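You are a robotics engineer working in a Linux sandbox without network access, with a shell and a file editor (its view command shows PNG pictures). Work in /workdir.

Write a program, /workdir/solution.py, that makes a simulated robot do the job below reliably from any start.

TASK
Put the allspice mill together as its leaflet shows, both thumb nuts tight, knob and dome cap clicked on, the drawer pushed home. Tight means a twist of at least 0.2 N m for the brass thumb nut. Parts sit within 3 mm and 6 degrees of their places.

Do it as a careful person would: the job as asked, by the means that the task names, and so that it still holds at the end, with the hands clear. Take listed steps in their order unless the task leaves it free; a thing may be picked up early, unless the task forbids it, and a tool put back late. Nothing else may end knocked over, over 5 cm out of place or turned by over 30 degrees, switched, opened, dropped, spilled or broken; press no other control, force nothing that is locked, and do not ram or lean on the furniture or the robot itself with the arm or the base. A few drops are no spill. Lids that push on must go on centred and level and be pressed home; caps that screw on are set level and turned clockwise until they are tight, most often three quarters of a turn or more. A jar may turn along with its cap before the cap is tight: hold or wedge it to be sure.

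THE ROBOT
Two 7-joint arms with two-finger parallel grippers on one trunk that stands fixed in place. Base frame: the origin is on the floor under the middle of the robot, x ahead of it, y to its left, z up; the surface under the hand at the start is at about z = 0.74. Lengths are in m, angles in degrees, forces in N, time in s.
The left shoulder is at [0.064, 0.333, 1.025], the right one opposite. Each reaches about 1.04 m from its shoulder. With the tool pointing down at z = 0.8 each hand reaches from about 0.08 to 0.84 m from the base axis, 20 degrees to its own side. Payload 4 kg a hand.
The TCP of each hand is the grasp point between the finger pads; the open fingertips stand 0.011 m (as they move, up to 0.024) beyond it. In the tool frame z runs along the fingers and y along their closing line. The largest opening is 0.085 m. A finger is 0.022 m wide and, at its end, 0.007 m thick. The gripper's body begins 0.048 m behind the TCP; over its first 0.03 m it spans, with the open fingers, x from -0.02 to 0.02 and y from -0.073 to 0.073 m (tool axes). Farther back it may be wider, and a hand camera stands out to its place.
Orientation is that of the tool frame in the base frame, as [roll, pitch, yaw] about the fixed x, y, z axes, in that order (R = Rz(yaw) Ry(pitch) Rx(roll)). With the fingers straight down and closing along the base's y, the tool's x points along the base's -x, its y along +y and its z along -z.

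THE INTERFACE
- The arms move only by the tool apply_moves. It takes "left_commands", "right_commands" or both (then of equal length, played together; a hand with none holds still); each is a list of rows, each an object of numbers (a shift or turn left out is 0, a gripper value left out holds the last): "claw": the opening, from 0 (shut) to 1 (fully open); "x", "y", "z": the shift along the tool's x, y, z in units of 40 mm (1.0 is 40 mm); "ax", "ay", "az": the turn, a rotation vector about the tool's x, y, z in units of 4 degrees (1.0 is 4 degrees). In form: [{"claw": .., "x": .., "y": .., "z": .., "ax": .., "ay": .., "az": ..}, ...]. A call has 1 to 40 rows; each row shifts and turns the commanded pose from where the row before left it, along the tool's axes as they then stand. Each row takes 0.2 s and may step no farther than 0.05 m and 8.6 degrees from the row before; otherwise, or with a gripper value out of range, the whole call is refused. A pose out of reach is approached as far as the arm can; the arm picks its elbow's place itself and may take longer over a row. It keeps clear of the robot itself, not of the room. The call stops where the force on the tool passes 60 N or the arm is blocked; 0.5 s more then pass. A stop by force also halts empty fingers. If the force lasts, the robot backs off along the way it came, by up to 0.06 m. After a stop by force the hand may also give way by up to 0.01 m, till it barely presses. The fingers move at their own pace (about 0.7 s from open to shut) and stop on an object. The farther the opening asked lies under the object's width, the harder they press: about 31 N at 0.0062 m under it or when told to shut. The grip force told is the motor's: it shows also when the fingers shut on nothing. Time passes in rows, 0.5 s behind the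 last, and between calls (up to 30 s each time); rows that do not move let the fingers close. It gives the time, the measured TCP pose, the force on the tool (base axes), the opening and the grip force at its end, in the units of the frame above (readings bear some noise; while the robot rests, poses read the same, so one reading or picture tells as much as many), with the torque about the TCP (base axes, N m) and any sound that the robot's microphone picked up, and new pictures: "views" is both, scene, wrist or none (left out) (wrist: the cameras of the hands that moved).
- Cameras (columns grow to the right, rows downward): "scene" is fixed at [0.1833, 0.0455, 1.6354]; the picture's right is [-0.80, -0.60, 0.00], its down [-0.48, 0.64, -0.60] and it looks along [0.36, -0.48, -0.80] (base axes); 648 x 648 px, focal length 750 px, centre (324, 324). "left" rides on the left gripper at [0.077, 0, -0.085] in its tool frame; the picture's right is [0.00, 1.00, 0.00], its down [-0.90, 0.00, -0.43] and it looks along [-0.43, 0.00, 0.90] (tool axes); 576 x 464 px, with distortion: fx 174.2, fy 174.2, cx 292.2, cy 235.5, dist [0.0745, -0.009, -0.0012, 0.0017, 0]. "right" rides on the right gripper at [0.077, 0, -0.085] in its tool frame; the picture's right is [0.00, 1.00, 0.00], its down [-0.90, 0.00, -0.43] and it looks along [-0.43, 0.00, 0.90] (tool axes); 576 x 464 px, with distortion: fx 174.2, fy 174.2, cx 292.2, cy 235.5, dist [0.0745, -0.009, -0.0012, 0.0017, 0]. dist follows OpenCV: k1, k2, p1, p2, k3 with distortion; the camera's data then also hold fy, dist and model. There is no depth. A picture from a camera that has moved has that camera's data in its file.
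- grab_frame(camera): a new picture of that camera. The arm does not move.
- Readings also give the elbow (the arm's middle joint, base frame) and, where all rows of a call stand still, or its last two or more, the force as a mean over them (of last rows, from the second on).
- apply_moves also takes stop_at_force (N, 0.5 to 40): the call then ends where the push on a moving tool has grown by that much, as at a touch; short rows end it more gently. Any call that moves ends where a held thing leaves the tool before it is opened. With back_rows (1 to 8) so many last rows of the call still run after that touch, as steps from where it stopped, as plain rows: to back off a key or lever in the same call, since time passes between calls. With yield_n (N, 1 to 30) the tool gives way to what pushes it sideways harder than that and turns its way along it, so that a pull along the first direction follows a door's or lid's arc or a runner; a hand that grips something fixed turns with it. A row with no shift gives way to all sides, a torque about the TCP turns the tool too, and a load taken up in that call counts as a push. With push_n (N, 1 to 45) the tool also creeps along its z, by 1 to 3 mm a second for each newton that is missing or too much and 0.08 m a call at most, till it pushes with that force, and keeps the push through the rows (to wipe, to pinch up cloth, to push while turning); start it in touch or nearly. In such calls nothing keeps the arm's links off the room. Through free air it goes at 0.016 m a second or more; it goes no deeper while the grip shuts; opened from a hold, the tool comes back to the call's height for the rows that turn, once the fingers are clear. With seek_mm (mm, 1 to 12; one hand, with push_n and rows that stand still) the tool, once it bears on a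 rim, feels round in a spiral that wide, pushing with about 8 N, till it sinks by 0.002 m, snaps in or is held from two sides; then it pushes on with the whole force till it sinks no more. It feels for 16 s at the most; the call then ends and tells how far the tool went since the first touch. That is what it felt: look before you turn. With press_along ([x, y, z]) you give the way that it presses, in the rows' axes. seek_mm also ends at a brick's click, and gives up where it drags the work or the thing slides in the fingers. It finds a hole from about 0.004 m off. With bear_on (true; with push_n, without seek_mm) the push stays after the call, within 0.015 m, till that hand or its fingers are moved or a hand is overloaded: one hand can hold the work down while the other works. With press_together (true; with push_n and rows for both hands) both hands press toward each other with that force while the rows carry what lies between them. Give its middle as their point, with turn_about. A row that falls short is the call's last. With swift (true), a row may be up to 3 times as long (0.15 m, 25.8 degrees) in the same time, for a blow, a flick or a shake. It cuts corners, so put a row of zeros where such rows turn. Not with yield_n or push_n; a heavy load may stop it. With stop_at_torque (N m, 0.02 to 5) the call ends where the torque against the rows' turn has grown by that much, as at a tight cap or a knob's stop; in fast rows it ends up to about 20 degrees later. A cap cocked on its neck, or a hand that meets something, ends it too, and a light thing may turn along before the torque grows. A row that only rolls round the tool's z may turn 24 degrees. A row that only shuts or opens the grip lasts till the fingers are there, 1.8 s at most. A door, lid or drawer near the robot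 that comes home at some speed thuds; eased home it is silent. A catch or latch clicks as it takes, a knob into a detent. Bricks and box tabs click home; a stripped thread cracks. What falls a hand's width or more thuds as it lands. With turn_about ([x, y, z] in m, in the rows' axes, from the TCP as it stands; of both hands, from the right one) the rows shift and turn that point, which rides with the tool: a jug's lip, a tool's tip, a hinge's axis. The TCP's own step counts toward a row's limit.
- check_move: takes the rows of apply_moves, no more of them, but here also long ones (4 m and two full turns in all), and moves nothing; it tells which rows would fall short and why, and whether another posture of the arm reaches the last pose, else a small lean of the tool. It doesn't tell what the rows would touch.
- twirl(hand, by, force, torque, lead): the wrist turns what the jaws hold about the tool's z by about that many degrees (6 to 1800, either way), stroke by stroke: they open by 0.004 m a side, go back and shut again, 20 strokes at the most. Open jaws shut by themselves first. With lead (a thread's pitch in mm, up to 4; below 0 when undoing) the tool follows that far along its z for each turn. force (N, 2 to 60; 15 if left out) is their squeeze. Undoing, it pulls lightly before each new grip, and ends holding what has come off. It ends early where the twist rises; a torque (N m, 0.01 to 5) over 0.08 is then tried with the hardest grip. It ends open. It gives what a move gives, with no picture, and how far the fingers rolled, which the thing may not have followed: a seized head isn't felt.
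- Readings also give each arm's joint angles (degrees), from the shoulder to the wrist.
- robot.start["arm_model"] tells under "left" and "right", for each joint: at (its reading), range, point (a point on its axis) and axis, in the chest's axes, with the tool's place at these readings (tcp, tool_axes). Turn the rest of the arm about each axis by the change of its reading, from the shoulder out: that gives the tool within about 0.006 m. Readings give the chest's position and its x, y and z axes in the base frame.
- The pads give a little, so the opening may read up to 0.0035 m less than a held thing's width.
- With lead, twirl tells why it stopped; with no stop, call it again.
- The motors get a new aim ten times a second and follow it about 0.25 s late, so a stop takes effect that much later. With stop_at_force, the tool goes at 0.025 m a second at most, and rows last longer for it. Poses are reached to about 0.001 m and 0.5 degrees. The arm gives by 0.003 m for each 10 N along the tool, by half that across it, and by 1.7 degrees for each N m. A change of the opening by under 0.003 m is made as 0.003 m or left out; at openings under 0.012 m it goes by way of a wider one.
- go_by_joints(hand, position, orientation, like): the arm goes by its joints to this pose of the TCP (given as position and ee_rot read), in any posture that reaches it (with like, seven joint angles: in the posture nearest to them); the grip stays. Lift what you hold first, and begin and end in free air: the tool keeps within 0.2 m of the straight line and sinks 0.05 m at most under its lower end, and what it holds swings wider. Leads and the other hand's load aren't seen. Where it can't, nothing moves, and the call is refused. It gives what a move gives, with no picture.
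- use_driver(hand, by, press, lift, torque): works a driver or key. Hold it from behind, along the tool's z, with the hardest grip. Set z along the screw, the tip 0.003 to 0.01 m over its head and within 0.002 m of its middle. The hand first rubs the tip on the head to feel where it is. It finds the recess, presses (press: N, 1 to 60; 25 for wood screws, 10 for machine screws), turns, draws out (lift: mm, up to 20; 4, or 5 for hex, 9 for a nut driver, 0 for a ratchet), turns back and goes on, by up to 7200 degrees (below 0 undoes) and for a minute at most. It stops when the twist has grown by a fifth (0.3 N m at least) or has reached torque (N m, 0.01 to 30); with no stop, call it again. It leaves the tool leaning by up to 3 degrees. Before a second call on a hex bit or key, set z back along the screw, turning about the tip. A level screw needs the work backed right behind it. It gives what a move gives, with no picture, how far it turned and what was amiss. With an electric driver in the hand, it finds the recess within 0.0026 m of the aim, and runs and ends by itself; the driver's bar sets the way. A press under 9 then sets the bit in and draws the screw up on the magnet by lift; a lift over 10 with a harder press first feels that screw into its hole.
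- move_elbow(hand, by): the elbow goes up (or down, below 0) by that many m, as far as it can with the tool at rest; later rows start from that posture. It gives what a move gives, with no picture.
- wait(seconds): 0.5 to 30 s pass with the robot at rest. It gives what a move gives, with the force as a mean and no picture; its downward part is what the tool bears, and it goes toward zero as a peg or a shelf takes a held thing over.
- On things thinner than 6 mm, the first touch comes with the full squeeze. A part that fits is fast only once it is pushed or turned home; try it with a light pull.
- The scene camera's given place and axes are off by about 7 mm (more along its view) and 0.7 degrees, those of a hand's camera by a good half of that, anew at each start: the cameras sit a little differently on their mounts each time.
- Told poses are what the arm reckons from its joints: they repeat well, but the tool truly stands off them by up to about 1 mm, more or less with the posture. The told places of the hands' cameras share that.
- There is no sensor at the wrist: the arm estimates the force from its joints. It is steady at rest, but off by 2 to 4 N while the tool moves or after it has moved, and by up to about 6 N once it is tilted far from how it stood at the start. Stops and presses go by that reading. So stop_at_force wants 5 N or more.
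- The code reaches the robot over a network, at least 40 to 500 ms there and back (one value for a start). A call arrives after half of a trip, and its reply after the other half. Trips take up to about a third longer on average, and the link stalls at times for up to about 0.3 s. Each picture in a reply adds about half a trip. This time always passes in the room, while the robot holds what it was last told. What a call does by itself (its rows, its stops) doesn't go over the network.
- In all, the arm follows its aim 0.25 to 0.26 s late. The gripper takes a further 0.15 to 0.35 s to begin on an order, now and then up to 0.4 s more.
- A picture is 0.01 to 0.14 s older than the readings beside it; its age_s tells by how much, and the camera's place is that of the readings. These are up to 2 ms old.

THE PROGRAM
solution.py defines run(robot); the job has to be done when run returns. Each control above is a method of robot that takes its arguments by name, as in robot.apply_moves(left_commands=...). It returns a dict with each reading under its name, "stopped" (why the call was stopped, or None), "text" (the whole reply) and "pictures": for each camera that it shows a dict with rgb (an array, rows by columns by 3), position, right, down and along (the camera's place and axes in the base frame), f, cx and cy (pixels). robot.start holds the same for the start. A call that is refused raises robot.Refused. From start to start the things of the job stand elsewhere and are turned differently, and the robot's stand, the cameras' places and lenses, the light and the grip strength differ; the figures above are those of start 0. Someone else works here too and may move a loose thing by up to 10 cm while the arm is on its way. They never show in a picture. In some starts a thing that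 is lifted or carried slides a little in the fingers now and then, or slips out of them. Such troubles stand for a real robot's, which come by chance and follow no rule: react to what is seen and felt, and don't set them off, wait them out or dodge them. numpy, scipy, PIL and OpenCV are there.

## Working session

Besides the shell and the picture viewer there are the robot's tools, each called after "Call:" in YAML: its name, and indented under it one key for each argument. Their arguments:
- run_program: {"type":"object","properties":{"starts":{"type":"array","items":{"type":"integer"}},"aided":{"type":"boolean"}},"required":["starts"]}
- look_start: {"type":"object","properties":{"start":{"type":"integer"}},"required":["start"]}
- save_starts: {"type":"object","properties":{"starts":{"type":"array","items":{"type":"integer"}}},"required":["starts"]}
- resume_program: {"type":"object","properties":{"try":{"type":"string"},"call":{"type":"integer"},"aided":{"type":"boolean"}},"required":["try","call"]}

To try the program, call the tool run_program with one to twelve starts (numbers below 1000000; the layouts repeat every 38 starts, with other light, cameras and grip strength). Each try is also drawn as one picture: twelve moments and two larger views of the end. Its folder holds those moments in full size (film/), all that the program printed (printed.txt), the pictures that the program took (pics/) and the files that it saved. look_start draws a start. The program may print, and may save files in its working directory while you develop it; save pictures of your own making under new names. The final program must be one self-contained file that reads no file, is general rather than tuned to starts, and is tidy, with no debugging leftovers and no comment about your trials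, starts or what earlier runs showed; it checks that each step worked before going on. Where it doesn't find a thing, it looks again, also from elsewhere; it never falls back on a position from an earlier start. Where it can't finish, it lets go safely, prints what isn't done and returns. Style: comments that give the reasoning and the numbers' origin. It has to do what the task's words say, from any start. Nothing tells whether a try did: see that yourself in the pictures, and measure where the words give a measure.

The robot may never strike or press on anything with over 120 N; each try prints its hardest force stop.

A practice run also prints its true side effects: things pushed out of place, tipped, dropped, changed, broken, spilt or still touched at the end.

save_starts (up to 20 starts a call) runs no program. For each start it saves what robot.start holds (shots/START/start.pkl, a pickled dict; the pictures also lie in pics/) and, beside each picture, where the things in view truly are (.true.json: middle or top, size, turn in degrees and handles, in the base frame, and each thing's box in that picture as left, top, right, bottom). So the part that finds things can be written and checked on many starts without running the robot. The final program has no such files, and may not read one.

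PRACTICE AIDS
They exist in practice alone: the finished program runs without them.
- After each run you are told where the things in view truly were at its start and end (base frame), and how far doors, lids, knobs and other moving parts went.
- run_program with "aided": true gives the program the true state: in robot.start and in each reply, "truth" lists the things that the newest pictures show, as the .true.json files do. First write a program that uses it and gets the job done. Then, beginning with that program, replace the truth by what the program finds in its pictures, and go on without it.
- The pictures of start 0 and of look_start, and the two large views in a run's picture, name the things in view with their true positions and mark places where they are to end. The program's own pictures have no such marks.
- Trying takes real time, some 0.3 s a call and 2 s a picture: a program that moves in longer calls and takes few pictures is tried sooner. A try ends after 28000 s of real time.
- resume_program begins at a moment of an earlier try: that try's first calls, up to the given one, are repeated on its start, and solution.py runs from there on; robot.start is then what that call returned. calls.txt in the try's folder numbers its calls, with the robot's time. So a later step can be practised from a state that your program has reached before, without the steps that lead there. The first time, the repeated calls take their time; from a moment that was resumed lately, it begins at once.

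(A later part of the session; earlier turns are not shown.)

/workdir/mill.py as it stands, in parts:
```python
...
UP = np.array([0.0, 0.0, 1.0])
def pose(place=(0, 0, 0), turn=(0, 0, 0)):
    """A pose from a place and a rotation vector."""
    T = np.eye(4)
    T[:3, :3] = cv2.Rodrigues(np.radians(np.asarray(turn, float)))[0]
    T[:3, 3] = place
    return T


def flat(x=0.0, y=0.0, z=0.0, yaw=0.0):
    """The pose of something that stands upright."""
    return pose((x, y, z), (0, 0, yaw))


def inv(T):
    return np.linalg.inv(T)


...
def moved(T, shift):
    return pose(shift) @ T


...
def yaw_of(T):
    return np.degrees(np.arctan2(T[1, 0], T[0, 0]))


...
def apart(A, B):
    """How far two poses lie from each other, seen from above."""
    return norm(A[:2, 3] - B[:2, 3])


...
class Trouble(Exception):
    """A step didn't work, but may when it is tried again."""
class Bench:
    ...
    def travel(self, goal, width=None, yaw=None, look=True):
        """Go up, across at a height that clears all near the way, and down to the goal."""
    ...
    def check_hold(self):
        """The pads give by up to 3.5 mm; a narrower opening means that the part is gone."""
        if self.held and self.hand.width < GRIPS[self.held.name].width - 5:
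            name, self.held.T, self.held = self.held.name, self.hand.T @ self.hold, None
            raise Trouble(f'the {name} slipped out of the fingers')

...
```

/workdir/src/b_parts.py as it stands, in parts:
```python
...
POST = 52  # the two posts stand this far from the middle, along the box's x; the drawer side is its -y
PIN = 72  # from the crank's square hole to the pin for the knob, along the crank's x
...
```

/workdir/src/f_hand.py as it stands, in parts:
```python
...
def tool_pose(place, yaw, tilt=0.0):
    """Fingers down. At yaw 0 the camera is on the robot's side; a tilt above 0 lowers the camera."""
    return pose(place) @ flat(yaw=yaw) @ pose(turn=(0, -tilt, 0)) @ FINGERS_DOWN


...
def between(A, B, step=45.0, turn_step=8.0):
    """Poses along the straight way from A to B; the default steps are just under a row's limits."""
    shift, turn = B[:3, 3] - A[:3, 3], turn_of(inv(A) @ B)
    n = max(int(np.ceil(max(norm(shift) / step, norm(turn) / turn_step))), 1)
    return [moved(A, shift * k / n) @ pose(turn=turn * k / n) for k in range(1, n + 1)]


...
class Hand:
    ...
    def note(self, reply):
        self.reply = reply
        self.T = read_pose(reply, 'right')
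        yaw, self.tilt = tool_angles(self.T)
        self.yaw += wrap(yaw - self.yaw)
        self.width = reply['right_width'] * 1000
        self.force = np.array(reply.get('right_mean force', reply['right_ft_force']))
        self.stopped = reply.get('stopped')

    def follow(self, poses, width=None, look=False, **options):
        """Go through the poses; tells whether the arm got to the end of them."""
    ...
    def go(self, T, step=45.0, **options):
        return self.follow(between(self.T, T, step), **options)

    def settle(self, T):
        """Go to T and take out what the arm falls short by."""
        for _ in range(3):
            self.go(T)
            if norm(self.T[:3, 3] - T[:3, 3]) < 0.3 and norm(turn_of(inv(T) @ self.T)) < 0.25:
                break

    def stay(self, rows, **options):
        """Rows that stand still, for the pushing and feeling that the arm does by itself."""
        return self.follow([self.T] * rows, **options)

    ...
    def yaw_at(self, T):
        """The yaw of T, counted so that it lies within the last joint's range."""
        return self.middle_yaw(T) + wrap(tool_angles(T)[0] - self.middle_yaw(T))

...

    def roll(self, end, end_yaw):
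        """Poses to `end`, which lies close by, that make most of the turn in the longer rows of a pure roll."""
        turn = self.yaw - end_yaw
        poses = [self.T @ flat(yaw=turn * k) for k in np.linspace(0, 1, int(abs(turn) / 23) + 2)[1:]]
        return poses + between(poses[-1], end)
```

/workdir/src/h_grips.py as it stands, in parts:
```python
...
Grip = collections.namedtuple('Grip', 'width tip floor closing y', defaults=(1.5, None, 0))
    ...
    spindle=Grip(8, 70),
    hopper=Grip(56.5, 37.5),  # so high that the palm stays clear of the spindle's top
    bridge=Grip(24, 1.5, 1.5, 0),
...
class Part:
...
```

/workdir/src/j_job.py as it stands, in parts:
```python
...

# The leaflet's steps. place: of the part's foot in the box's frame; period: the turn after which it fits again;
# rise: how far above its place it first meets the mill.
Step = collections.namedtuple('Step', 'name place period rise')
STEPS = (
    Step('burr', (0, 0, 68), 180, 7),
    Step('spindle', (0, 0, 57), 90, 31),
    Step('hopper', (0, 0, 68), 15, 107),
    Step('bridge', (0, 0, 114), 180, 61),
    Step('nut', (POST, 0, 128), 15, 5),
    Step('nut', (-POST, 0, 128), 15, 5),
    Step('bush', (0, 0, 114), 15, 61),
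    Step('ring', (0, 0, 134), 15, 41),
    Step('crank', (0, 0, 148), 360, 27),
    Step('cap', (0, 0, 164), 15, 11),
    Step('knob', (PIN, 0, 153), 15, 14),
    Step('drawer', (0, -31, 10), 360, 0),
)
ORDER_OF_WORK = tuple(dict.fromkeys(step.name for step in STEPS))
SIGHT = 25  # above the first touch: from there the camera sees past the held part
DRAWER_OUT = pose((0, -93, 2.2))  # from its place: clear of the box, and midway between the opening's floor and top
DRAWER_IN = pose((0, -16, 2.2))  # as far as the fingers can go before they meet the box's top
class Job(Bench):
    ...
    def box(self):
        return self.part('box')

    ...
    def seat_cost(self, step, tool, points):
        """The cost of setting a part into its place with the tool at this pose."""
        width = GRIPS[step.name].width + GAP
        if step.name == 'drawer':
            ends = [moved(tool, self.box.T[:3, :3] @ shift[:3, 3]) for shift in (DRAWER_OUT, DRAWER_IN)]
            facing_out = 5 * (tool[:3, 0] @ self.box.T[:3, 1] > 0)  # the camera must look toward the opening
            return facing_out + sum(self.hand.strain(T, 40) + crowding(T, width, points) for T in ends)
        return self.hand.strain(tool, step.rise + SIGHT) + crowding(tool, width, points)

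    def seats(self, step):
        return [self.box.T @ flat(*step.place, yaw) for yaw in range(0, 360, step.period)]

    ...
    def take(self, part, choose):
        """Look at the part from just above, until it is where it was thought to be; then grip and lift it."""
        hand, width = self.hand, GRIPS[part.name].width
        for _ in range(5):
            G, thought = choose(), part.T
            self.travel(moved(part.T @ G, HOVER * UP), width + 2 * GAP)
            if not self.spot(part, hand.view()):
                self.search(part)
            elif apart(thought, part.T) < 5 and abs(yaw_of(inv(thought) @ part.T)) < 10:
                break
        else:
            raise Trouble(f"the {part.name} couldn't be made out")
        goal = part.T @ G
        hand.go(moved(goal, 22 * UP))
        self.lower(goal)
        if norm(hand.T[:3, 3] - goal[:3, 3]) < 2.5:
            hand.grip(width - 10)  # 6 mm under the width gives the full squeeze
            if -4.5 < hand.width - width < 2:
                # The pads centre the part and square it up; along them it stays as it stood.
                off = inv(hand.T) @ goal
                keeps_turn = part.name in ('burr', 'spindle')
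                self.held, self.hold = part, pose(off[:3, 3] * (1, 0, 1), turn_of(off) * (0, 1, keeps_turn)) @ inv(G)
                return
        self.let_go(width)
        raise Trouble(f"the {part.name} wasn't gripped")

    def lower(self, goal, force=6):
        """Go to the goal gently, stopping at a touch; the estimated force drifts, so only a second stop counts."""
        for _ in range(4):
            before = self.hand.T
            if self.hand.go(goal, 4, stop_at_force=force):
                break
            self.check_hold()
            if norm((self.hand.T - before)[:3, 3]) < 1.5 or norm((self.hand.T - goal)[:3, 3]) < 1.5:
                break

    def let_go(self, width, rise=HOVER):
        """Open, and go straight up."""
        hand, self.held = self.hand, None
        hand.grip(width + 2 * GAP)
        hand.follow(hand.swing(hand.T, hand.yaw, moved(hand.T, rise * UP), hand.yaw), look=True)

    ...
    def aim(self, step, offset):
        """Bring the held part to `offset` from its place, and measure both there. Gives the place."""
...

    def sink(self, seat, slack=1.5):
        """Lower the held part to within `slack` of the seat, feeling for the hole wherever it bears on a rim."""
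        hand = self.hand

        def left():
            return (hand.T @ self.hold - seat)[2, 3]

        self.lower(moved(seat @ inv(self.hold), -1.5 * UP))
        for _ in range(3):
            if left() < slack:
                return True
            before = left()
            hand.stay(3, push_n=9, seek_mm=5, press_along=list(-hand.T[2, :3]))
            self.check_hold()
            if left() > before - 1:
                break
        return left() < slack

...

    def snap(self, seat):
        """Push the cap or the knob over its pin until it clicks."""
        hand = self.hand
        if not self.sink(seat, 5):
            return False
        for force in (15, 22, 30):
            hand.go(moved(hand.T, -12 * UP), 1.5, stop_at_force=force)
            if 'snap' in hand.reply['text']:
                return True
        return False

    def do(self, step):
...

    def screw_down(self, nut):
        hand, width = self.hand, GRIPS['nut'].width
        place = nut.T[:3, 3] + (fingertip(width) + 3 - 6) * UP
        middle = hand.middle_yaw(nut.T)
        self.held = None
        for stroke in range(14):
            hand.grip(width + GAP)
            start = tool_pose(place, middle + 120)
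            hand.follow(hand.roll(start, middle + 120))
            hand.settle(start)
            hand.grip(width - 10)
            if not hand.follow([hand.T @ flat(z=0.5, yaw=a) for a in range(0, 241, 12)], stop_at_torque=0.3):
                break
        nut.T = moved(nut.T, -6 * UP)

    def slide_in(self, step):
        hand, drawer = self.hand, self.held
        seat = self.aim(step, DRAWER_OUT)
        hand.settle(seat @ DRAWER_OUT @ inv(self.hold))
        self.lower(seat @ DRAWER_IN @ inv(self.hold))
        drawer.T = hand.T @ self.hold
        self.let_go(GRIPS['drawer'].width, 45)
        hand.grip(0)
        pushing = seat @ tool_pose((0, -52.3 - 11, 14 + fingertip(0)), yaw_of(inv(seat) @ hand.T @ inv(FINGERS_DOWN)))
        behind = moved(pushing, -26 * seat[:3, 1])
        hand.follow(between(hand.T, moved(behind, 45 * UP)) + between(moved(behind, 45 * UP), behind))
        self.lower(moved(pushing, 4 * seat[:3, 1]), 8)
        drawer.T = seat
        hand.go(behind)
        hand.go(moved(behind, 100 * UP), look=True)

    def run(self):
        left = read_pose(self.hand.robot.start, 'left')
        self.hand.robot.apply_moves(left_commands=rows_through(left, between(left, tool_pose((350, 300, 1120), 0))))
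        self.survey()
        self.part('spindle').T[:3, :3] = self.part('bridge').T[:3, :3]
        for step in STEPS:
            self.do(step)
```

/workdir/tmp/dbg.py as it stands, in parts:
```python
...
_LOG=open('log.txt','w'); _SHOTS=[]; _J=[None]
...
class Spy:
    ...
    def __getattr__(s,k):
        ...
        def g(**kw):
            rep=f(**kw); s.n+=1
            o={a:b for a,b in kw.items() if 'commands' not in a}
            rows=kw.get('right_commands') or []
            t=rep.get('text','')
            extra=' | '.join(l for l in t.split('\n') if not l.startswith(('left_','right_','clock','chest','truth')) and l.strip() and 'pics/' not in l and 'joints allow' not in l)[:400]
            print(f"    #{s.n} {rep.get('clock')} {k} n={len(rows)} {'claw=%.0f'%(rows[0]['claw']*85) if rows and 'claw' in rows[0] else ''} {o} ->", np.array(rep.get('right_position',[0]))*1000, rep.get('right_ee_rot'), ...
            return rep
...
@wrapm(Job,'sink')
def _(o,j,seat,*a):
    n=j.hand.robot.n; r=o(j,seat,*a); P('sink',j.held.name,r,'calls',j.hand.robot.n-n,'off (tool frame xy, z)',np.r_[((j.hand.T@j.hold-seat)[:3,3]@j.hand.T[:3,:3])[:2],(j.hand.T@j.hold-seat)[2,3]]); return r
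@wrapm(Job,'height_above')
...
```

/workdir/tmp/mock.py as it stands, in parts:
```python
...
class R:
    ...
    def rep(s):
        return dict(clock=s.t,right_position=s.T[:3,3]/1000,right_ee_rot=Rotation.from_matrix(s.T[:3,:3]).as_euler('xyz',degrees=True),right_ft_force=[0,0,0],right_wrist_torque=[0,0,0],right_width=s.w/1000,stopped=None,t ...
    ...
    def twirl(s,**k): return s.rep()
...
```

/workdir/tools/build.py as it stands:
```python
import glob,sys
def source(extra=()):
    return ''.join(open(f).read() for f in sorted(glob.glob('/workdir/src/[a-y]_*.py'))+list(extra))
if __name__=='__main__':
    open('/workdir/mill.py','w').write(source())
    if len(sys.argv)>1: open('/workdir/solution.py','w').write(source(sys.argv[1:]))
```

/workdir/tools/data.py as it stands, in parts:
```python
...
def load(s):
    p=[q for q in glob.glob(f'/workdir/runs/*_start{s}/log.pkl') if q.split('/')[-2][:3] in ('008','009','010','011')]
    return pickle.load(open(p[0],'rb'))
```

```bash
cd /workdir && grep -v '^    #' runs/015_start26/log.txt | grep -v '^ \|^Trace' | cut -c1-170; grep -B7 TROUBLE runs/015_start0/log.txt | cut -c1-330;
```

```text
53 mount [-0.18 -0.8  -1.89  0.03 -0.05  0.09] table 739.5 bias [-0.74  0.14  0.12] cpu 14
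53 box 648,-385,-87; ring 578,-716,0; cap 437,-372,0; hopper 479,-110,0; bridge 605,-193,93; nut 388,-398,0; bush 803,-49,0; knob 642,-598,0; nut 383,-525,0; drawer 471,-
69 spot burr True merit 0.66 moved [-0.55  0.07  0.  ] 1.0 tool yaw 142 tilt 0 truth [ 511. -625.  750.] foot 740 yaw -37.0 tilt 0
76 hold burr q 0.69 [ 0.09 -0.07  0.03  0.08 -0.05  0.  ] w 40.0 tool yaw 93 tilt -0
76 box q 0.63 [-0.13  0.05] 0.04
80 sink burr True calls 1 off (tool frame xy, z) [ 0.16 -0.23 -0.03]
82 check burr dz 0.1 q 0.78 truth [ 648. -385.  818.] foot 808 yaw -87.0 tilt 0
85 spot spindle True merit 0.50 moved [-0.42  0.24  0.  ] -0.0 tool yaw 93 tilt 0 truth [ 661. -225.  804.] foot 745 yaw -87.0 tilt 0
92 hold spindle q 0.38 [-0.24 -0.01 -0.04  0.17  0.65 -0.  ] w 7.9 tool yaw 94 tilt -0
92 box q 0.67 [-0.25 -0.44] 0.03
99 sink spindle True calls 1 off (tool frame xy, z) [ 0.43 -0.48  0.24]
101 check spindle dz 1.1 q 0.36 truth [ 647. -386.  856.] foot 797 yaw -87.0 tilt 0
105 spot hopper True merit 0.74 moved [-0.81 -0.03  0.  ] 0.0 tool yaw 90 tilt -0 truth [ 478. -110.  763.] foot 740 yaw 175.0 tilt 0
113 hold hopper q 0.72 [ 0.22 -0.   -0.36  0.08 -0.04 -0.  ] w 56.8 tool yaw 93 tilt -0
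113 box q 0.66 [ 0.34 -0.16] -0.10
140 sink hopper False calls 3 off (tool frame xy, z) [ 1.45 -0.76  1.66]
142 hold hopper q 0.70 [ 0.45 -0.08  0.06  0.   -2.14  0.  ] w 56.3 tool yaw 93 tilt -0
142 box q 0.63 [-0.1  -0.19] 0.09
169 sink hopper False calls 3 off (tool frame xy, z) [ 0.97 -0.62  1.83]
171 hold hopper q 0.68 [ 0.33 -0.02  0.09 -0.16 -0.12 -0.  ] w 56.1 tool yaw 93 tilt -2
171 box q 0.68 [0.41 0.43] 0.02
181 sink hopper True calls 2 off (tool frame xy, z) [-0.14 -0.61  1.45]
185 check hopper dz 2.1 q 0.77 truth [ 648. -384.  831.] foot 808 yaw 173.0 tilt 0
192 spot bridge True merit 0.81 moved [-0.53 -0.65  0.  ] -0.1 tool yaw 273 tilt -0 truth [ 604. -194.  767.] foot 763 yaw -87.0 tilt 0
199 hold bridge q 0.71 [-0.11  0.05  0.02 -0.01 -0.29 -0.  ] w 24.0 tool yaw 273 tilt -0
199 box q 0.74 [-0.4   0.78] -0.07
212 sink bridge True calls 3 off (tool frame xy, z) [-2.25 -0.74 -0.22]
215 check bridge dz 0.0 q 0.76 truth [ 647. -385.  858.] foot 854 yaw -87.0 tilt 0
223 spot nut True merit 0.84 moved [-0.06 -0.11  0.  ] 0.0 tool yaw 60 tilt 0 truth [ 387. -398.  747.] foot 740 yaw -12.0 tilt 0
231 hold nut q 0.77 [ 0.13  0.08 -0.01  0.01 -0.14  0.  ] w 25.3 tool yaw 63 tilt 0
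231 box q 0.73 [-0.18 -0.33] 0.01
234 sink nut True calls 1 off (tool frame xy, z) [ 0.22 -0.11  0.11]
380 check nut dz 0.2 q 0.78 truth [ 650. -437.  869.] foot 862 yaw -37.0 tilt 0
387 spot nut True merit 0.81 moved [ 0.06 -0.12  0.  ] 0.0 tool yaw 30 tilt 0 truth [ 382. -526.  747.] foot 740 yaw -80.0 tilt 0
393 hold nut q 0.75 [ 0.01 -0.03  0.05  0.03  0.19 -0.  ] w 25.5 tool yaw 45 tilt -0
393 box q 0.63 [ 1.82 -0.67] 0.29
411 sink nut True calls 3 off (tool frame xy, z) [146.69  37.29 -27.55]
616 check nut dz -3.7 q 0.08 truth [ 653. -435.  869.] foot 862 yaw -40.0 tilt 0
622 spot bush True merit 0.83 moved [-0.39 -0.28  0.  ] 0.0 tool yaw 210 tilt -20 truth [802. -49. 750.] foot 740 yaw -100.0 tilt 0
632 hold bush q 0.70 [ 0.1  -0.06  0.04 -0.01 -0.3  -0.  ] w 18.7 tool yaw 183 tilt -20
632 box q 0.69 [4.81 3.55] -3.13
632 seat off (box frame) [ 0.   -1.39 -0.  ]
647 sink bush True calls 3 off (tool frame xy, z) [-0.53  0.85  0.6 ]
650 check bush dz 8.6 q 0.85 truth [ 651. -383.  864.] foot 854 yaw -130.0 tilt 0
657 spot ring True merit 0.88 moved [ 0.08 -0.12  0.  ] 0.0 tool yaw 30 tilt 0 truth [ 578. -716.  747.] foot 740 yaw 2.0 tilt 0
666 hold ring q 0.65 [-0.07 -0.01  0.07  0.02  0.65 -0.  ] w 34.1 tool yaw 45 tilt -0
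666 box q 0.72 [-2.38 -1.29] 0.38
666 seat off (box frame) [0. 0. 0.]
672 sink ring True calls 1 off (tool frame xy, z) [-0.11 -0.22  0.03]
674 check ring dz 1.0 q 0.71 truth [ 652. -383.  881.] foot 874 yaw 18.0 tilt 0
682 spot crank True merit 0.57 moved [-0.37 -0.44  0.  ] -0.1 tool yaw 230 tilt 0 truth [ 509. -368.  749.] foot 740 yaw -130.0 tilt 0
690 TROUBLE the crank wasn't gripped
<run_path>.Trouble: the crank wasn't gripped
690 end cpu 20
    #164 385.1 apply_moves n=40 claw=42 {'views': 'wrist'} -> [ 683.6 -517.9  959.4] [179.8, -3.5, 175.4] F [-0.5, 1.5, 1.5] T [-0.17, -0.08, -0.13] w 0.0416 0.0 right hand out of reach, approached as far as the arm can: row 15 (row 15: joint 7 at its end (1 is at the shoulder); short by 0.006 m and 5.0 degrees)
385 spot nut True merit 0.75 moved [-0.29  0.82  0.  ] 0.0 tool yaw -5 tilt -4 truth [ 733. -678.  747.] foot 740 yaw -152.0 tilt 0
    #165 386.4 apply_moves n=20  {} -> [ 683.6 -519.   958.1] [179.9, -3.5, 176.3] F [-0.5, 1.7, 0.8] T [-0.27, -0.06, -0.12] w 0.0416 0.1 right hand out of reach, approached as far as the arm can: row 1 (row 1: joint 7 at its end (1 is at the shoulder); short by 0.01 m and 7.0 degrees)
    #166 387.4 apply_moves n=40  {'stop_at_force': 6} -> [ 682.3 -520.4  955.4] [179.9, -3.5, 177.2] F [1.2, 0.4, 1.9] T [-0.05, 0.09, 0.02] w 0.0416 0.1 right hand out of reach, approached as far as the arm can: row 2 (row 2: joint 7 at its end (1 is at the shoulder); short by 0.003 m and 2.0 degrees)
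    #167 392.8 apply_moves n=24  {'stop_at_force': 6} -> [ 645.8 -523.4  918.9] [-179.1, -2.0, -169.7] F [-2.0, 1.6, -0.1] T [-0.29, -0.35, 0.14] w 0.0416 0.1 
    #168 393.6 apply_moves n=1 claw=42 {} -> [ 645.8 -523.4  918.9] [-179.1, -2.0, -169.7] F [-1.95, 1.63, -0.2] T [-0.27, -0.36, 0.14] w 0.0416 0.1 
    #169 394.4 apply_moves n=2  {'views': 'wrist'} -> [ 644.9 -524.   924.6] [-179.6, -2.2, -169.7] F [1.0, 2.4, 0.6] T [-0.44, 0.03, 0.08] w 0.0416 0.0 right hand out of reach, approached as far as the arm can: row 1 (row 1: joint 6, 7 at its end (1 is at the shoulder); short by 0.022 m and 1.0 degrees)
394 TROUBLE the nut wasn't gripped
```

```bash
cd /workdir && f=runs/015_start26/log.txt; short() { sed -e 's/apply_moves //' -e 's/^    //' -e "s/'//g" -e 's/  */ /g' | cut -c1-${1:-330}; }; sed -n '/^113 box/,/^142 hold/p' $f | short 420; echo; sed -n '/^199 box/,/^212 sink/p' $f | short 420; echo;  sed -n '/^234 sink/,/^380 check/p' $f | grep -v 'n=1 ' | short 250 | sed -n '1,4p;14,60p'; echo; sed -n '/^393 box/,/^411 sink/p' $f | short 480
```

```text
113 box q 0.66 [ 0.34 -0.16] -0.10
#48 114.3 n=1 {} -> [ 647.3 -384.4 975.6] [179.8, 0.0, -86.5] F [1.0, -1.0, -2.7] T [0.26, -0.03, -0.01] w 0.0568 31.6 
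#49 115.1 n=1 {} -> [ 648.1 -385.2 975.1] [179.8, 0.0, -86.5] F [-0.1, -0.9, -3.2] T [0.15, -0.05, 0.1] w 0.0568 31.7 
#50 115.9 n=1 {} -> [ 648. -385. 975.9] [179.8, 0.0, -87.0] F [-1.0, -0.3, -2.0] T [0.07, -0.09, 0.0] w 0.0568 31.4 
#51 122.6 n=29 {stop_at_force: 6} -> [ 647.7 -385.8 866.4] [-179.9, -0.3, -87.0] F [-0.8, -1.0, 0.0] T [0.16, -0.07, 0.15] w 0.0568 31.5 stopped in row 29 (right hand): the force on the tool changed by as much as was asked; the commanded pose now lies on the rows line, as far along as the tool got
#52 123.4 n=1 {stop_at_force: 6} -> [ 647.9 -385.6 866.4] [-179.8, -0.2, -86.5] F [-1.7, -0.8, 5.0] T [0.19, 0.15, 0.09] w 0.0568 31.3 
#53 140.2 n=3 {push_n: 9, seek_mm: 5, press_along: [np.float64(-0.003490651415223733), np.float64(0.003490630148980681), np.float64(0.9999878153526973)]} -> [ 648.5 -386.9 866.4] [180.0, 0.1, -87.5] F [-0.28, -0.52, 5.42] T [0.2, 0.07, -0.19] w 0.0563 30.0 the right tool went since the first touch: [0.0004, -0.0015, 0.0003]
140 sink hopper False calls 3 off (tool frame xy, z) [ 1.45 -0.76 1.66]
#54 141.3 n=3 {} -> [ 648.1 -392.2 975.2] [179.9, -0.3, -87.7] F [-0.7, -0.1, -3.7] T [0.08, 0.07, 0.01] w 0.0563 30.1 
#55 142.2 n=1 {views: wrist} -> [ 647.8 -384.6 996. ] [179.6, -0.1, -86.8] F [0.8, -0.3, -4.0] T [0.04, 0.06, 0.01] w 0.0563 30.1 
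142 hold hopper q 0.70 [ 0.45 -0.08 0.06 0. -2.14 0. ] w 56.3 tool yaw 93 tilt -0

199 box q 0.74 [-0.4 0.78] -0.07
#76 200.5 n=1 {} -> [ 648. -384.6 944.7] [179.9, -0.7, 93.3] F [1.1, -1.1, -4.7] T [-0.03, 0.11, -0.03] w 0.024 32.2 
#77 201.2 n=1 {} -> [ 647.3 -385.2 942.6] [179.9, 0.0, 93.3] F [0.0, -0.6, -2.3] T [0.1, 0.03, 0.03] w 0.024 32.2 
#78 202.0 n=1 {} -> [ 647.4 -385.5 944.5] [-179.7, -0.4, 93.3] F [0.3, 0.4, -4.1] T [-0.1, -0.03, -0.05] w 0.024 32.9 
#79 206.1 n=17 {stop_at_force: 6} -> [ 647.6 -385.2 884.6] [179.9, 0.0, 93.3] F [0.1, 0.4, -0.5] T [-0.08, 0.0, -0.02] w 0.024 31.8 stopped in row 17 (right hand): the force on the tool changed by as much as was asked; the commanded pose now lies on the rows line, as far along as the tool got
#80 207.2 n=2 {stop_at_force: 6} -> [ 647.7 -385.1 884.6] [-180.0, 0.0, 93.3] F [-0.1, -0.2, 0.1] T [0.15, 0.06, 0.0] w 0.024 32.1 stopped in row 2 (right hand): the force on the tool changed by as much as was asked; the commanded pose now lies on the rows line, as far along as the tool got
#81 211.7 n=3 {push_n: 9, seek_mm: 5, press_along: [np.float64(-0.0), np.float64(1.2246467991473532e-16), np.float64(1.0)]} -> [ 647. -387.4 878.6] [180.0, -0.4, 92.9] F [-0.57, -0.37, 4.55] T [-0.04, -0.11, -0.03] w 0.024 32.4 the right tool went since the first touch: [-0.0006, -0.002, -0.006] | stopped in row 3 (right hand): it sank and bears again, or is held from two sides; the commanded pose is now the measured
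212 sink bridge True calls 3 off (tool frame xy, z) [-2.25 -0.74 -0.22]

234 sink nut True calls 1 off (tool frame xy, z) [ 0.22 -0.11 0.11]
#95 240.1 n=11 {} -> [ 650.2 -436.2 888.8] [179.8, 0.0, 109.9] F [1.1, -0.4, -1.7] T [0.05, 0.19, -0.07] w 0.0343 0.1 
#100 248.6 n=21 {stop_at_torque: 0.3} -> [ 650.5 -437.3 888. ] [180.0, -0.1, -130.1] F [-0.8, -1.5, -0.5] T [0.33, -0.11, -0.04] w 0.0255 28.5 
#102 254.3 n=12 {} -> [ 650.6 -436.3 888.3] [-180.0, -0.1, 110.5] F [0.1, -1.5, -2.7] T [0.19, -0.1, -0.05] w 0.0343 0.0 
#137 326.9 n=12 {} -> [ 650.5 -436.6 889. ] [-179.7, 0.3, 110.7] F [-0.9, -1.5, -2.3] T [0.27, -0.2, 0.06] w 0.0348 0.0 
#142 335.9 n=21 {stop_at_torque: 0.3} -> [ 650.3 -437.5 887.4] [180.0, -0.1, -129.8] F [-0.8, 0.6, -3.0] T [-0.05, -0.06, -0.16] w 0.026 31.4 
#144 342.4 n=12 {} -> [ 650.3 -436.9 889.2] [179.8, -0.1, 110.1] F [-0.2, -1.1, -2.7] T [0.07, -0.1, -0.05] w 0.0343 0.1 
#149 350.8 n=21 {stop_at_torque: 0.3} -> [ 650. -437.9 888. ] [-179.9, 0.2, -130.0] F [-1.0, -2.6, -1.5] T [0.14, 0.1, 0.08] w 0.026 31.6 
#151 356.7 n=12 {} -> [ 650.6 -436.9 888.2] [-179.6, 0.1, 110.6] F [0.3, -0.9, -1.5] T [0.24, 0.05, 0.04] w 0.0348 0.0 
#156 366.4 n=21 {stop_at_torque: 0.3} -> [ 650.6 -437.1 888. ] [-179.9, -0.3, -130.1] F [-2.1, -2.9, -1.0] T [0.11, 0.07, 0.13] w 0.026 32.5 
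#158 372.6 n=12 {} -> [ 649.9 -437. 888.5] [179.7, 0.1, 110.3] F [0.3, -0.6, -0.9] T [-0.04, -0.01, 0.12] w 0.0341 0.0 
#163 378.0 n=21 {stop_at_torque: 0.3} -> [ 650.7 -437. 886.5] [-179.7, 0.2, 61.9] F [-1.4, -0.7, -2.3] T [-0.03, -0.05, -0.1] w 0.0255 29.2 stopped in row 7 (right hand): the torque grew by the amount asked; the commanded pose is now the measured one
380 check nut dz 0.2 q 0.78 truth [ 650. -437. 869.] foot 862 yaw -37.0 tilt 0

393 box q 0.63 [ 1.82 -0.67] 0.29
#171 394.4 n=5 {} -> [ 503.9 -430.3 955.3] [-179.7, -0.1, -134.8] F [0.2, -1.1, -1.9] T [0.12, 0.09, 0.05] w 0.0255 28.5 right hand out of reach, approached as far as the arm can: row 1 (row 1: joint 6, 7 at its end (1 is at the shoulder); short by 0.028 m and 3.0 degrees)
#172 395.2 n=4 {} -> [ 507.2 -426.6 954. ] [-179.2, -0.1, -134.2] F [0.2, -1.3, -2.4] T [0.05, 0.0, 0.03] w 0.0255 28.8 right hand out of reach, approached as far as the arm can: row 1 (row 1: joint 6, 7 at its end (1 is at the shoulder); short by 0.039 m and 4.0 degrees)
#173 396.0 n=4 {} -> [ 510.8 -422.8 952. ] [-179.2, -0.1, -134.2] F [-0.7, -0.4, -1.6] T [0.04, -0.21, 0.09] w 0.0255 28.7 right hand out of reach, approached as far as the arm can: row 1 (row 1: joint 6, 7 at its end (1 is at the shoulder); short by 0.038 m and 4.0 degrees)
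#174 397.2 n=40 {stop_at_force: 6} -> [ 515.2 -417.1 949.3] [-179.2, 0.0, -133.7] F [-1.3, -1.3, -1.1] T [0.28, -0.19, 0.11] w 0.0255 28.3 right hand out of reach, approached as far as the arm can: row 3 (row 3: joint 6, 7 at its end (1 is at the shoulder); short by 0.005 m and 1.0 degrees)
#175 398.2 n=4 {stop_at_force: 6} -> [ 518.3 -414.6 947.2] [-179.1, 0.0, -133.2] F [-0.7, -3.2, -1.4] T [0.42, -0.14, 0.04] w 0.0255 28.4 right hand out of reach, approached as far as the arm can: row 2 (row 2: joint 6, 7 at its end (1 is at the shoulder); short by 0.005 m and 1.0 degrees)
#176 410.7 n=3 {push_n: 9, seek_mm: 5, press_along: [np.float64(-0.0), np.float64(0.015707317311820707), np.float64(0.9998766324816605)]} -> [ 518.5 -414.9 867.2] [-179.1, 0.0, -133.2] F [0.3, -0.92, -0.67] T [0.28, 0.11, 0.2] w 0.0255 28.9 
411 sink nut True calls 3 off (tool frame xy, z) [146.69 37.29 -27.55]
```

```bash
cd /workdir && ls runs/015_start26 | head -20 | tr '\n' ' '; sed -n '100,102p' runs/015_start26/calls.txt | cut -c1-300; for s in 0 2; do grep -v '^    #' runs/015_start$s/log.txt | grep 'sink\|check\|hold\|box q' | cut -c1-110; done;  short() { sed -e 's/apply_moves //' -e 's/^    //' -e "s/'//g" -e 's/  */ /g' | cut -c1-${1:-330}; }; for s in 0 2; do sed -n '/ hold bridge/,/ sink bridge/p' runs/015_start$s/log.txt | grep 'stop_at\|push_n' | short 150; done; python3 - <<'E'
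import pickle
st=pickle.load(open('/workdir/shots/26/start.pkl','rb')); import numpy as np
for k,v in st['arm_model']['right'].items(): print(k,np.array(v).round(3).tolist())
E
```

```text
bench.pkl calls.txt film film.png log.txt pics printed.txt solution.py views.pkl z000_spot_burr.jpg z001_hold_burr.jpg z002_check_burr.jpg z003_spot_spindle.jpg z004_hold_spindle.jpg z005_check_spindle.jpg z006_spot_hopper.jpg z007_hold_hopper.jpg z008_hold_hopper.jpg z009_hold_hopper.jpg z010_check_hopper.jpg 100 248.6 s apply_moves
101 249.6 s apply_moves
102 254.3 s apply_moves
80 hold burr q 0.62 [-0.12 -0.08  0.    0.14 -0.04 -0.  ] w 40.0 tool yaw 88 tilt -0
80 box q 0.65 [-0.11 -0.14] 0.01
86 sink burr True calls 2 off (tool frame xy, z) [-0.12 -0.5   0.19]
88 check burr dz 0.2 q 0.77 truth [ 655. -372.  818.] foot 808 yaw -91.0 tilt 0
101 hold spindle q 0.43 [ 0.15  0.03 -0.03  0.22  0.71  0.  ] w 8.0 tool yaw 193 tilt -0
101 box q 0.64 [0.3  0.31] -0.15
106 sink spindle True calls 1 off (tool frame xy, z) [ 0.7  -0.35  0.33]
108 check spindle dz 0.3 q 0.40 truth [ 655. -371.  856.] foot 797 yaw -92.0 tilt 0
119 hold hopper q 0.77 [ 0.26  0.   -0.54 -0.28 -0.17  0.  ] w 56.4 tool yaw 133 tilt -0
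119 box q 0.60 [-0.12 -0.98] 0.09
145 sink hopper False calls 2 off (tool frame xy, z) [ 0.71 -0.74  2.04]
147 hold hopper q 0.72 [ 0.17 -0.04  0.34 -0.05 -1.75  0.  ] w 55.9 tool yaw 133 tilt -0
147 box q 0.63 [-0.23  0.13] 0.06
174 sink hopper False calls 3 off (tool frame xy, z) [-1.09 -1.6   1.62]
176 hold hopper q 0.74 [-0.11 -0.01  0.27  0.17  1.37  0.  ] w 55.9 tool yaw 133 tilt -2
176 box q 0.63 [ 0.69 -0.38] 0.11
185 sink hopper True calls 1 off (tool frame xy, z) [ 0.15 -0.93  1.14]
187 check hopper dz 0.9 q 0.75 truth [ 656. -372.  831.] foot 808 yaw -35.0 tilt 0
199 hold bridge q 0.69 [-0.26 -0.05 -0.06  0.01 -0.18 -0.  ] w 23.9 tool yaw 88 tilt -0
199 box q 0.71 [-0.31  0.61] -0.09
210 sink bridge True calls 3 off (tool frame xy, z) [-1.63 -0.46 -0.24]
214 check bridge dz 0.5 q 0.71 truth [ 655. -370.  858.] foot 854 yaw -92.0 tilt 0
224 hold nut q 0.83 [-0.21 -0.01 -0.01  0.02  0.12  0.  ] w 26.0 tool yaw 103 tilt 0
224 box q 0.72 [-0.24  0.63] -0.10
229 sink nut True calls 2 off (tool frame xy, z) [-0.28  0.1   0.01]
381 check nut dz 0.1 q 0.79 truth [ 653. -423.  869.] foot 862 yaw 45.0 tilt 0
82 hold burr q 0.71 [ 0.22 -0.02  0.03  0.08  0.24  0.  ] w 39.9 tool yaw 99 tilt -0
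82 box q 0.65 [-0.1   0.35] 0.07
86 sink burr True calls 1 off (tool frame xy, z) [ 0.13 -0.1  -0.24]
88 check burr dz -0.2 q 0.80 truth [ 652. -369.  818.] foot 808 yaw -81.0 tilt 0
101 hold spindle q 0.40 [-0.29  0.   -0.02  0.16  0.75 -0.  ] w 8.1 tool yaw 173 tilt 0
101 box q 0.66 [ 0.12 -0.48] -0.06
107 sink spindle True calls 1 off (tool frame xy, z) [0.4  0.06 0.23]
110 check spindle dz 0.9 q 0.38 truth [ 652. -370.  856.] foot 797 yaw -81.0 tilt 0
123 hold hopper q 0.69 [-0.15  0.04 -0.1  -0.26  0.41  0.  ] w 56.1 tool yaw 68 tilt -0
123 box q 0.69 [-0.71 -0.05] 0.09
134 sink hopper True calls 2 off (tool frame xy, z) [-0.77  0.29  0.8 ]
137 check hopper dz 0.4 q 0.77 truth [ 651. -369.  831.] foot 808 yaw -167.0 tilt 0
150 hold bridge q 0.71 [-0.16 -0.03 -0.01  0.01 -0.23 -0.  ] w 24.0 tool yaw 99 tilt 0
150 box q 0.72 [ 0.54 -0.44] -0.00
165 sink bridge True calls 3 off (tool frame xy, z) [-1.54 -0.85 -0.19]
168 check bridge dz 0.1 q 0.64 truth [ 652. -368.  858.] foot 854 yaw -82.0 tilt 0
182 hold nut q 0.79 [-0.18 -0.09  0.08 -0.09  0.14 -0.  ] w 25.5 tool yaw 233 tilt 0
182 box q 0.74 [0.15 0.39] -0.09
186 sink nut True calls 1 off (tool frame xy, z) [-0.04 -0.33  0.13]
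339 check nut dz -0.3 q 0.78 truth [ 659. -421.  869.] foot 862 yaw 158.0 tilt 0
#76 204.3 n=17 {stop_at_force: 6} -> [ 655.6 -372.3 885.7] [179.9, -0.3, -91.9] F [-0.5, 1.3, -0.1] T [-0.43, -0.13, 0.05] w 0.0239 29.0 stopped in ro
#77 205.4 n=2 {stop_at_force: 6} -> [ 655.6 -372.3 885.7] [-179.8, -0.3, -91.9] F [-0.3, 1.4, 0.3] T [-0.41, -0.17, 0.04] w 0.0239 27.7 stopped in row
#78 210.5 n=3 {push_n: 9, seek_mm: 5, press_along: [np.float64(-0.005235963831419579), np.float64(0.003490603566237719), np.float64(0.9999801999887293
#63 157.7 n=17 {stop_at_force: 6} -> [ 652.9 -370.1 886.5] [179.9, 0.2, -81.4] F [-0.5, 0.1, 0.1] T [0.0, -0.09, 0.15] w 0.024 31.2 stopped in row 17 
#64 159.2 n=2 {stop_at_force: 6} -> [ 652.8 -370.1 886.5] [-179.9, 0.2, -81.4] F [-0.5, -0.3, -0.1] T [0.04, -0.17, 0.18] w 0.024 31.5 stopped in row 
#65 164.9 n=3 {push_n: 9, seek_mm: 5, press_along: [np.float64(0.003490651415223732), np.float64(0.001745317732760649), np.float64(0.9999923845803572)
at [-30.41, 18.51, 12.75, 91.79, -4.26, 70.12, -136.0]
range [[-175.0, 175.0], [-126.0, 126.0], [-175.0, 175.0], [2.0, 145.0], [-175.0, 175.0], [-117.0, 117.0], [-175.0, 175.0]]
point [[0.06, -0.33, -0.128], [0.057, -0.335, 0.0], [0.112, -0.374, 0.2], [0.174, -0.403, 0.398], [0.319, -0.534, 0.327], [0.391, -0.604, 0.292], [0.391, -0.604, 0.124]]
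axis [[0.0, 0.0, 1.0], [0.506, 0.862, 0.0], [-0.274, 0.161, -0.948], [0.674, 0.735, -0.07], [-0.677, 0.653, 0.339], [0.694, 0.72, -0.0], [-0.001, 0.001, 1.0]]Traceback (most recent call last):
  File "<stdin>", line 3, in <module>
numpy._core._exceptions._UFuncOutputCastingError: Cannot cast ufunc 'multiply' output from dtype('float64') to dtype('bool') with casting rule 'same_kind'
```

```bash
cd /workdir && python3 - <<'E'
s=open('src/f_hand.py').read()
old=s[s.index("    def settle(self, T):"):s.index("    def stay(self, rows")]
s=s.replace(old,"")
s=s.replace("        self.stopped = reply.get('stopped')\n","        self.stopped = reply.get('stopped') or ('out of reach' if 'out of reach' in reply.get('text', '') else None)\n")
s=s[:s.index("\n    def roll(self")]
open('src/f_hand.py','w').write(s)
s=open('src/h_grips.py').read()
s=s.replace("hopper=Grip(56.5, 37.5)","hopper=Grip(56.5, 40)")
open('src/h_grips.py','w').write(s)
s=open('src/j_job.py').read()
old=s[s.index("# The leaflet's steps."):s.index("ORDER_OF_WORK")]
new='''# The leaflet's steps. place: of the part's foot in the box's frame; period: the turn after which it fits again;
# rims: how far above its place it has to pass a rim, a pin or a stud.
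Step = collections.namedtuple('Step', 'name place period rims')
STEPS = (
    Step('burr', (0, 0, 68), 180, (7,)),
    Step('spindle', (0, 0, 57), 90, (31, 11)),
    Step('hopper', (0, 0, 68), 15, (107, 7)),
    Step('bridge', (0, 0, 114), 180, (61, 19)),
    Step('nut', (POST, 0, 128), 15, (5,)),
    Step('nut', (-POST, 0, 128), 15, (5,)),
    Step('bush', (0, 0, 114), 15, (61,)),
    Step('ring', (0, 0, 134), 15, (41,)),
    Step('crank', (0, 0, 148), 360, (27,)),
    Step('cap', (0, 0, 164), 15, (11,)),
    Step('knob', (PIN, 0, 153), 15, (14,)),
    Step('drawer', (0, -31, 10), 360, (0,)),
)
'''
s=s.replace(old,new).replace("step.rise","step.rims[0]")
s=s.replace("""        hand.go(moved(goal, 22 * UP))
        self.lower(goal)
""","""        self.lower(moved(goal, 15 * UP))
        self.lower(goal)
""")
old=s[s.index("    def lower(self"):s.index("    def let_go")]
new='''    def lower(self, goal, force=6, way=-UP):
        """Line up with the goal, then go to it gently along `way`. Tells whether nothing was met.

        The estimated force drifts, so a stop only counts if the hand gets no farther on a second try."""
        hand = self.hand
        for attempt in range(4):
            left = (goal - hand.T)[:3, 3] @ way
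            start = moved(goal, -max(left - 1, 0) * way) if attempt == 0 else hand.T
            poses = between(hand.T, start, 4) + between(start, moved(start, ((goal - start)[:3, 3] @ way) * way), 4)
            if hand.follow(poses, stop_at_force=force):
                return True
            self.check_hold()
            if hand.stopped == 'out of reach':
                raise Trouble("the arm doesn't reach")
            if not 1.5 < (goal - hand.T)[:3, 3] @ way < left - 1.5:
                break
        return False

'''
s=s.replace(old,new)
old=s[s.index("    def sink(self"):s.index("    def snap(self")]
new='''    def sink(self, step, seat, slack):
        """Lower the held part to within `slack` of the seat, feeling for the hole wherever it bears on a rim."""
        hand, goal = self.hand, seat @ inv(self.hold)

        def left():
            return (hand.T - goal)[2, 3]

        hand.go(moved(goal, (step.rims[0] + 12) * UP))
        # Halts just above each rim show how far the arm has strayed, which the next leg takes out.
        for height in (*np.add(step.rims, 3), -1.5):
            if not self.lower(moved(goal, height * UP)):
                break
        down = (-hand.T[2, :3]).tolist()
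        for _ in range(3):
            before = left()
            if left() > slack:
                hand.stay(3, push_n=12, yield_n=2, press_along=down)
            if left() > slack:
                hand.stay(3, push_n=9, seek_mm=5, press_along=down)
            self.check_hold()
            if left() > before - 1:
                break
        return left() <= slack

    def set_in(self, step):
        hand, part = self.hand, self.held
        for _ in range(3):
            seat = self.aim(step, flat(z=step.rims[0] + SIGHT))
            if step.name in ('cap', 'knob'):
                if self.sink(step, seat, 5) and self.snap():
                    return seat
            elif self.sink(step, seat, 3 if step.name in ('nut', 'hopper') else 1.5):
                return seat
            hand.go(moved(hand.T, (seat[2, 3] + step.rims[0] + 8 - (hand.T @ self.hold)[2, 3]) * UP))
        raise Trouble(f"the {part.name} doesn't go into its place")

'''
s=s.replace(old,new)
s=s.replace('''    def snap(self, seat):''','''    def snap(self):''').replace("""        if not self.sink(seat, 5):
            return False
""","")
old=s[s.index("    def screw_down"):s.index("    def slide_in")]
new='''    def screw_down(self, nut):
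        hand = self.hand
        self.held = None
        for _ in range(4):
            hand.note(hand.robot.twirl(hand='right', by=1800, force=20, torque=0.35, lead=1))
            if hand.T[2, 3] < nut.T[2, 3] + 27.5 - 5.3:
                break
        nut.T = moved(nut.T, -6 * UP)

'''
s=s.replace(old,new)
s=s.replace("""        hand.settle(seat @ DRAWER_OUT @ inv(self.hold))
        self.lower(seat @ DRAWER_IN @ inv(self.hold))
""","""        inward = seat[:3, 1]
        for offset in (pose((0, 8, 0)) @ DRAWER_OUT, DRAWER_IN):
            self.lower(seat @ offset @ inv(self.hold), way=inward)
""").replace("self.lower(moved(pushing, 4 * seat[:3, 1]), 8)","self.lower(moved(pushing, 4 * inward), 8, inward)").replace("-26 * seat[:3, 1]","-26 * inward")
s=s.replace("""        for step in STEPS:
            self.do(step)
""","""        for step in STEPS:
            self.attempt(step)

    def attempt(self, step):
        for _ in range(3):
            try:
                return self.do(step)
            except Trouble:
                if self.held:
                    raise
        raise Trouble('gave up')
""")
open('src/j_job.py','w').write(s)
s=open('tmp/dbg.py').read()
s=s.replace("def _(o,j,seat,*a):\n    n=j.hand.robot.n; r=o(j,seat,*a)","def _(o,j,step,seat,*a):\n    n=j.hand.robot.n; r=o(j,step,seat,*a)")
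s=s.replace("rep.get('right_grasp_force'),extra","rep.get('right_grasp_force'),'J',np.round(rep.get('right_joint angles',[0])).astype(int),extra")
s=s.replace("o={a:b for a,b in kw.items() if 'commands' not in a}","o={a:b for a,b in kw.items() if 'commands' not in a and a!='press_along'}")
s=s.replace("[:400]","[:400].replace('the force on the tool changed by as much as was asked; the commanded pose now lies on the rows\\' line, as far along as the tool got','FORCE').replace(' (right hand)','')")
s+='''
def resumed(robot,folder,placed,held=None):
    """A Job in the state of an earlier try: `placed` steps done, maybe the next part in the hand."""
    b=pickle.load(open(f'/workdir/runs/{folder}/bench.pkl','rb')); spy=Spy(robot); spy.start={**b['start'],**robot.start}
    j=_J[0]=Job(spy); j.hand.yaw=j.hand.yaw_at(j.hand.T); j.hand.mount=b['mount']; j.table=b['table']; j.clutter=b['clutter']
    j.parts=[Part(n,T) for n,T in b['parts']]; j.part('spindle').T[:3,:3]=j.part('bridge').T[:3,:3]
    for step in STEPS[:placed]:
        p=min((p for p in j.parts if p.name==step.name and p not in j.placed),key=lambda p:apart(p.T,j.seats(step)[0]))
        p.T=moved(j.seats(step)[0],(0,0,-6*(step.name=='nut'))); j.placed.append(p)
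    return j
'''
open('tmp/dbg.py','w').write(s)
E
cat > tmp/x2.py <<'E'
def run(robot):
    j=resumed(robot,'015_start2',3); h=j.hand
    try:
        h.go(moved(h.T,-10*UP),2,stop_at_force=9)
        if h.T[2,3]>880: h.stay(3,push_n=12,yield_n=2,press_along=[0,0,1])
        if h.T[2,3]>880: h.stay(3,push_n=9,seek_mm=5)
        b=j.part('bridge'); b.T=j.seats(STEPS[3])[0]; j.placed.append(b); j.let_go(24,61)
        for step in STEPS[4:]: j.attempt(step)
        # how much twist do the nuts take?
        nut=j.placed[5]
        T=tool_pose(nut.T[:3,3]+27.5*UP,yaw_of(j.box.T)); T=min(T,T@flat(yaw=180),key=h.strain)
        j.travel(moved(T,40*UP),36); j.lower(T)
        for tq in (0.35,0.6,1.0,2.0): h.note(h.robot.twirl(hand='right',by=60,force=20,torque=tq,lead=1))
        j.let_go(26,60)
    except Exception: traceback.print_exc(file=_LOG)
    _LOG.close()
E
python3 tools/build.py tmp/dbg.py; export OMP_NUM_THREADS=1 OPENBLAS_NUM_THREADS=1; python3 tmp/mock.py; grep -v '^    #' /tmp/mock/log.txt | cut -c1-300 | tail -3; python3 tools/build.py tmp/dbg.py tmp/x2.py
```

```text
316 hold drawer q 0.11 [11.58 -0.04 -6.27 -0.05 11.06  0.  ] w 55.5 tool yaw 172 tilt -10
316 box q 0.36 [ 4.18 -2.52] -0.50
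332 end cpu 16
```

Call:
resume_program:
  try: "runs/015_start2"
  call: 64
  aided: true

```text
start 2: the program ran to its end; ended at 674 s after 84 calls; force stops 0; side effects: mill arm is still touched; picture: runs/016_start2/film.png
truly, at the start (base frame, m): walnut mill box middle [0.652, -0.369, 0.806], turned -82.0 degrees; ring burr middle [0.549, -0.578, 0.75], turned 7.0 degrees; burr spindle middle [0.715, -0.2, 0.804], turned -90.0 degrees; copper hopper middle [0.412, -0.267, 0.763], turned -159.0 degrees; iron bridge middle [0.66, -0.165, 0.767], turned -90.0 degrees; brass bush middle [0.601, -0.09, 0.75], turned 34.0 degrees; red grind ring middle [0.404, -0.556, 0.747], turned 167.0 degrees; steel crank middle [0.659, -0.562, 0.749], turned 41.0 degrees; catch drawer middle [0.554, -0.228, 0.76], turned -103.0 degrees; brass thumb nut middle [0.471, -0.472, 0.747], turned 173.0 degrees; brass thumb nut middle [0.53, -0.353, 0.747], turned 172.0 degrees; black dome cap middle [0.595, -0.713, 0.749], turned -154.0 degrees; walnut crank knob middle [0.539, -0.517, 0.754], turned 43.0 degrees; header sign middle [0.701, 0.015, 0.83], turned -90.0 degrees; rack upright middle [0.627, -0.013, 0.782], turned -90.0 degrees; rack upright middle [0.627, 0.043, 0.782], turned -90.0 degrees
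truly, at the end (base frame, m): walnut mill box middle [0.652, -0.369, 0.806], turned -82.0 degrees; ring burr middle [0.652, -0.369, 0.818], turned -81.0 degrees; burr spindle middle [0.652, -0.369, 0.856], turned -82.0 degrees; copper hopper middle [0.651, -0.369, 0.831], turned -167.0 degrees; iron bridge middle [0.653, -0.37, 0.858], turned -82.0 degrees; brass bush middle [0.652, -0.369, 0.864], turned 149.0 degrees; red grind ring middle [0.652, -0.37, 0.881], turned -61.0 degrees; steel crank middle [0.659, -0.409, 0.925], turned -82.0 degrees; catch drawer middle [0.554, -0.228, 0.76], turned -103.0 degrees; brass thumb nut middle [0.644, -0.318, 0.87], turned -52.0 degrees; brass thumb nut middle [0.659, -0.421, 0.87], turned 128.0 degrees; black dome cap middle [0.595, -0.713, 0.749], turned -154.0 degrees; walnut crank knob middle [0.539, -0.517, 0.754], turned 43.0 degrees; mill leaflet middle [0.865, -0.355, 0.873], turned -92.0 degrees; spindle stand middle [0.687, -0.165, 0.751], turned -90.0 degrees; lemongrass stalk middle [0.497, 0.399, 0.787], turned -90.0 degrees
```

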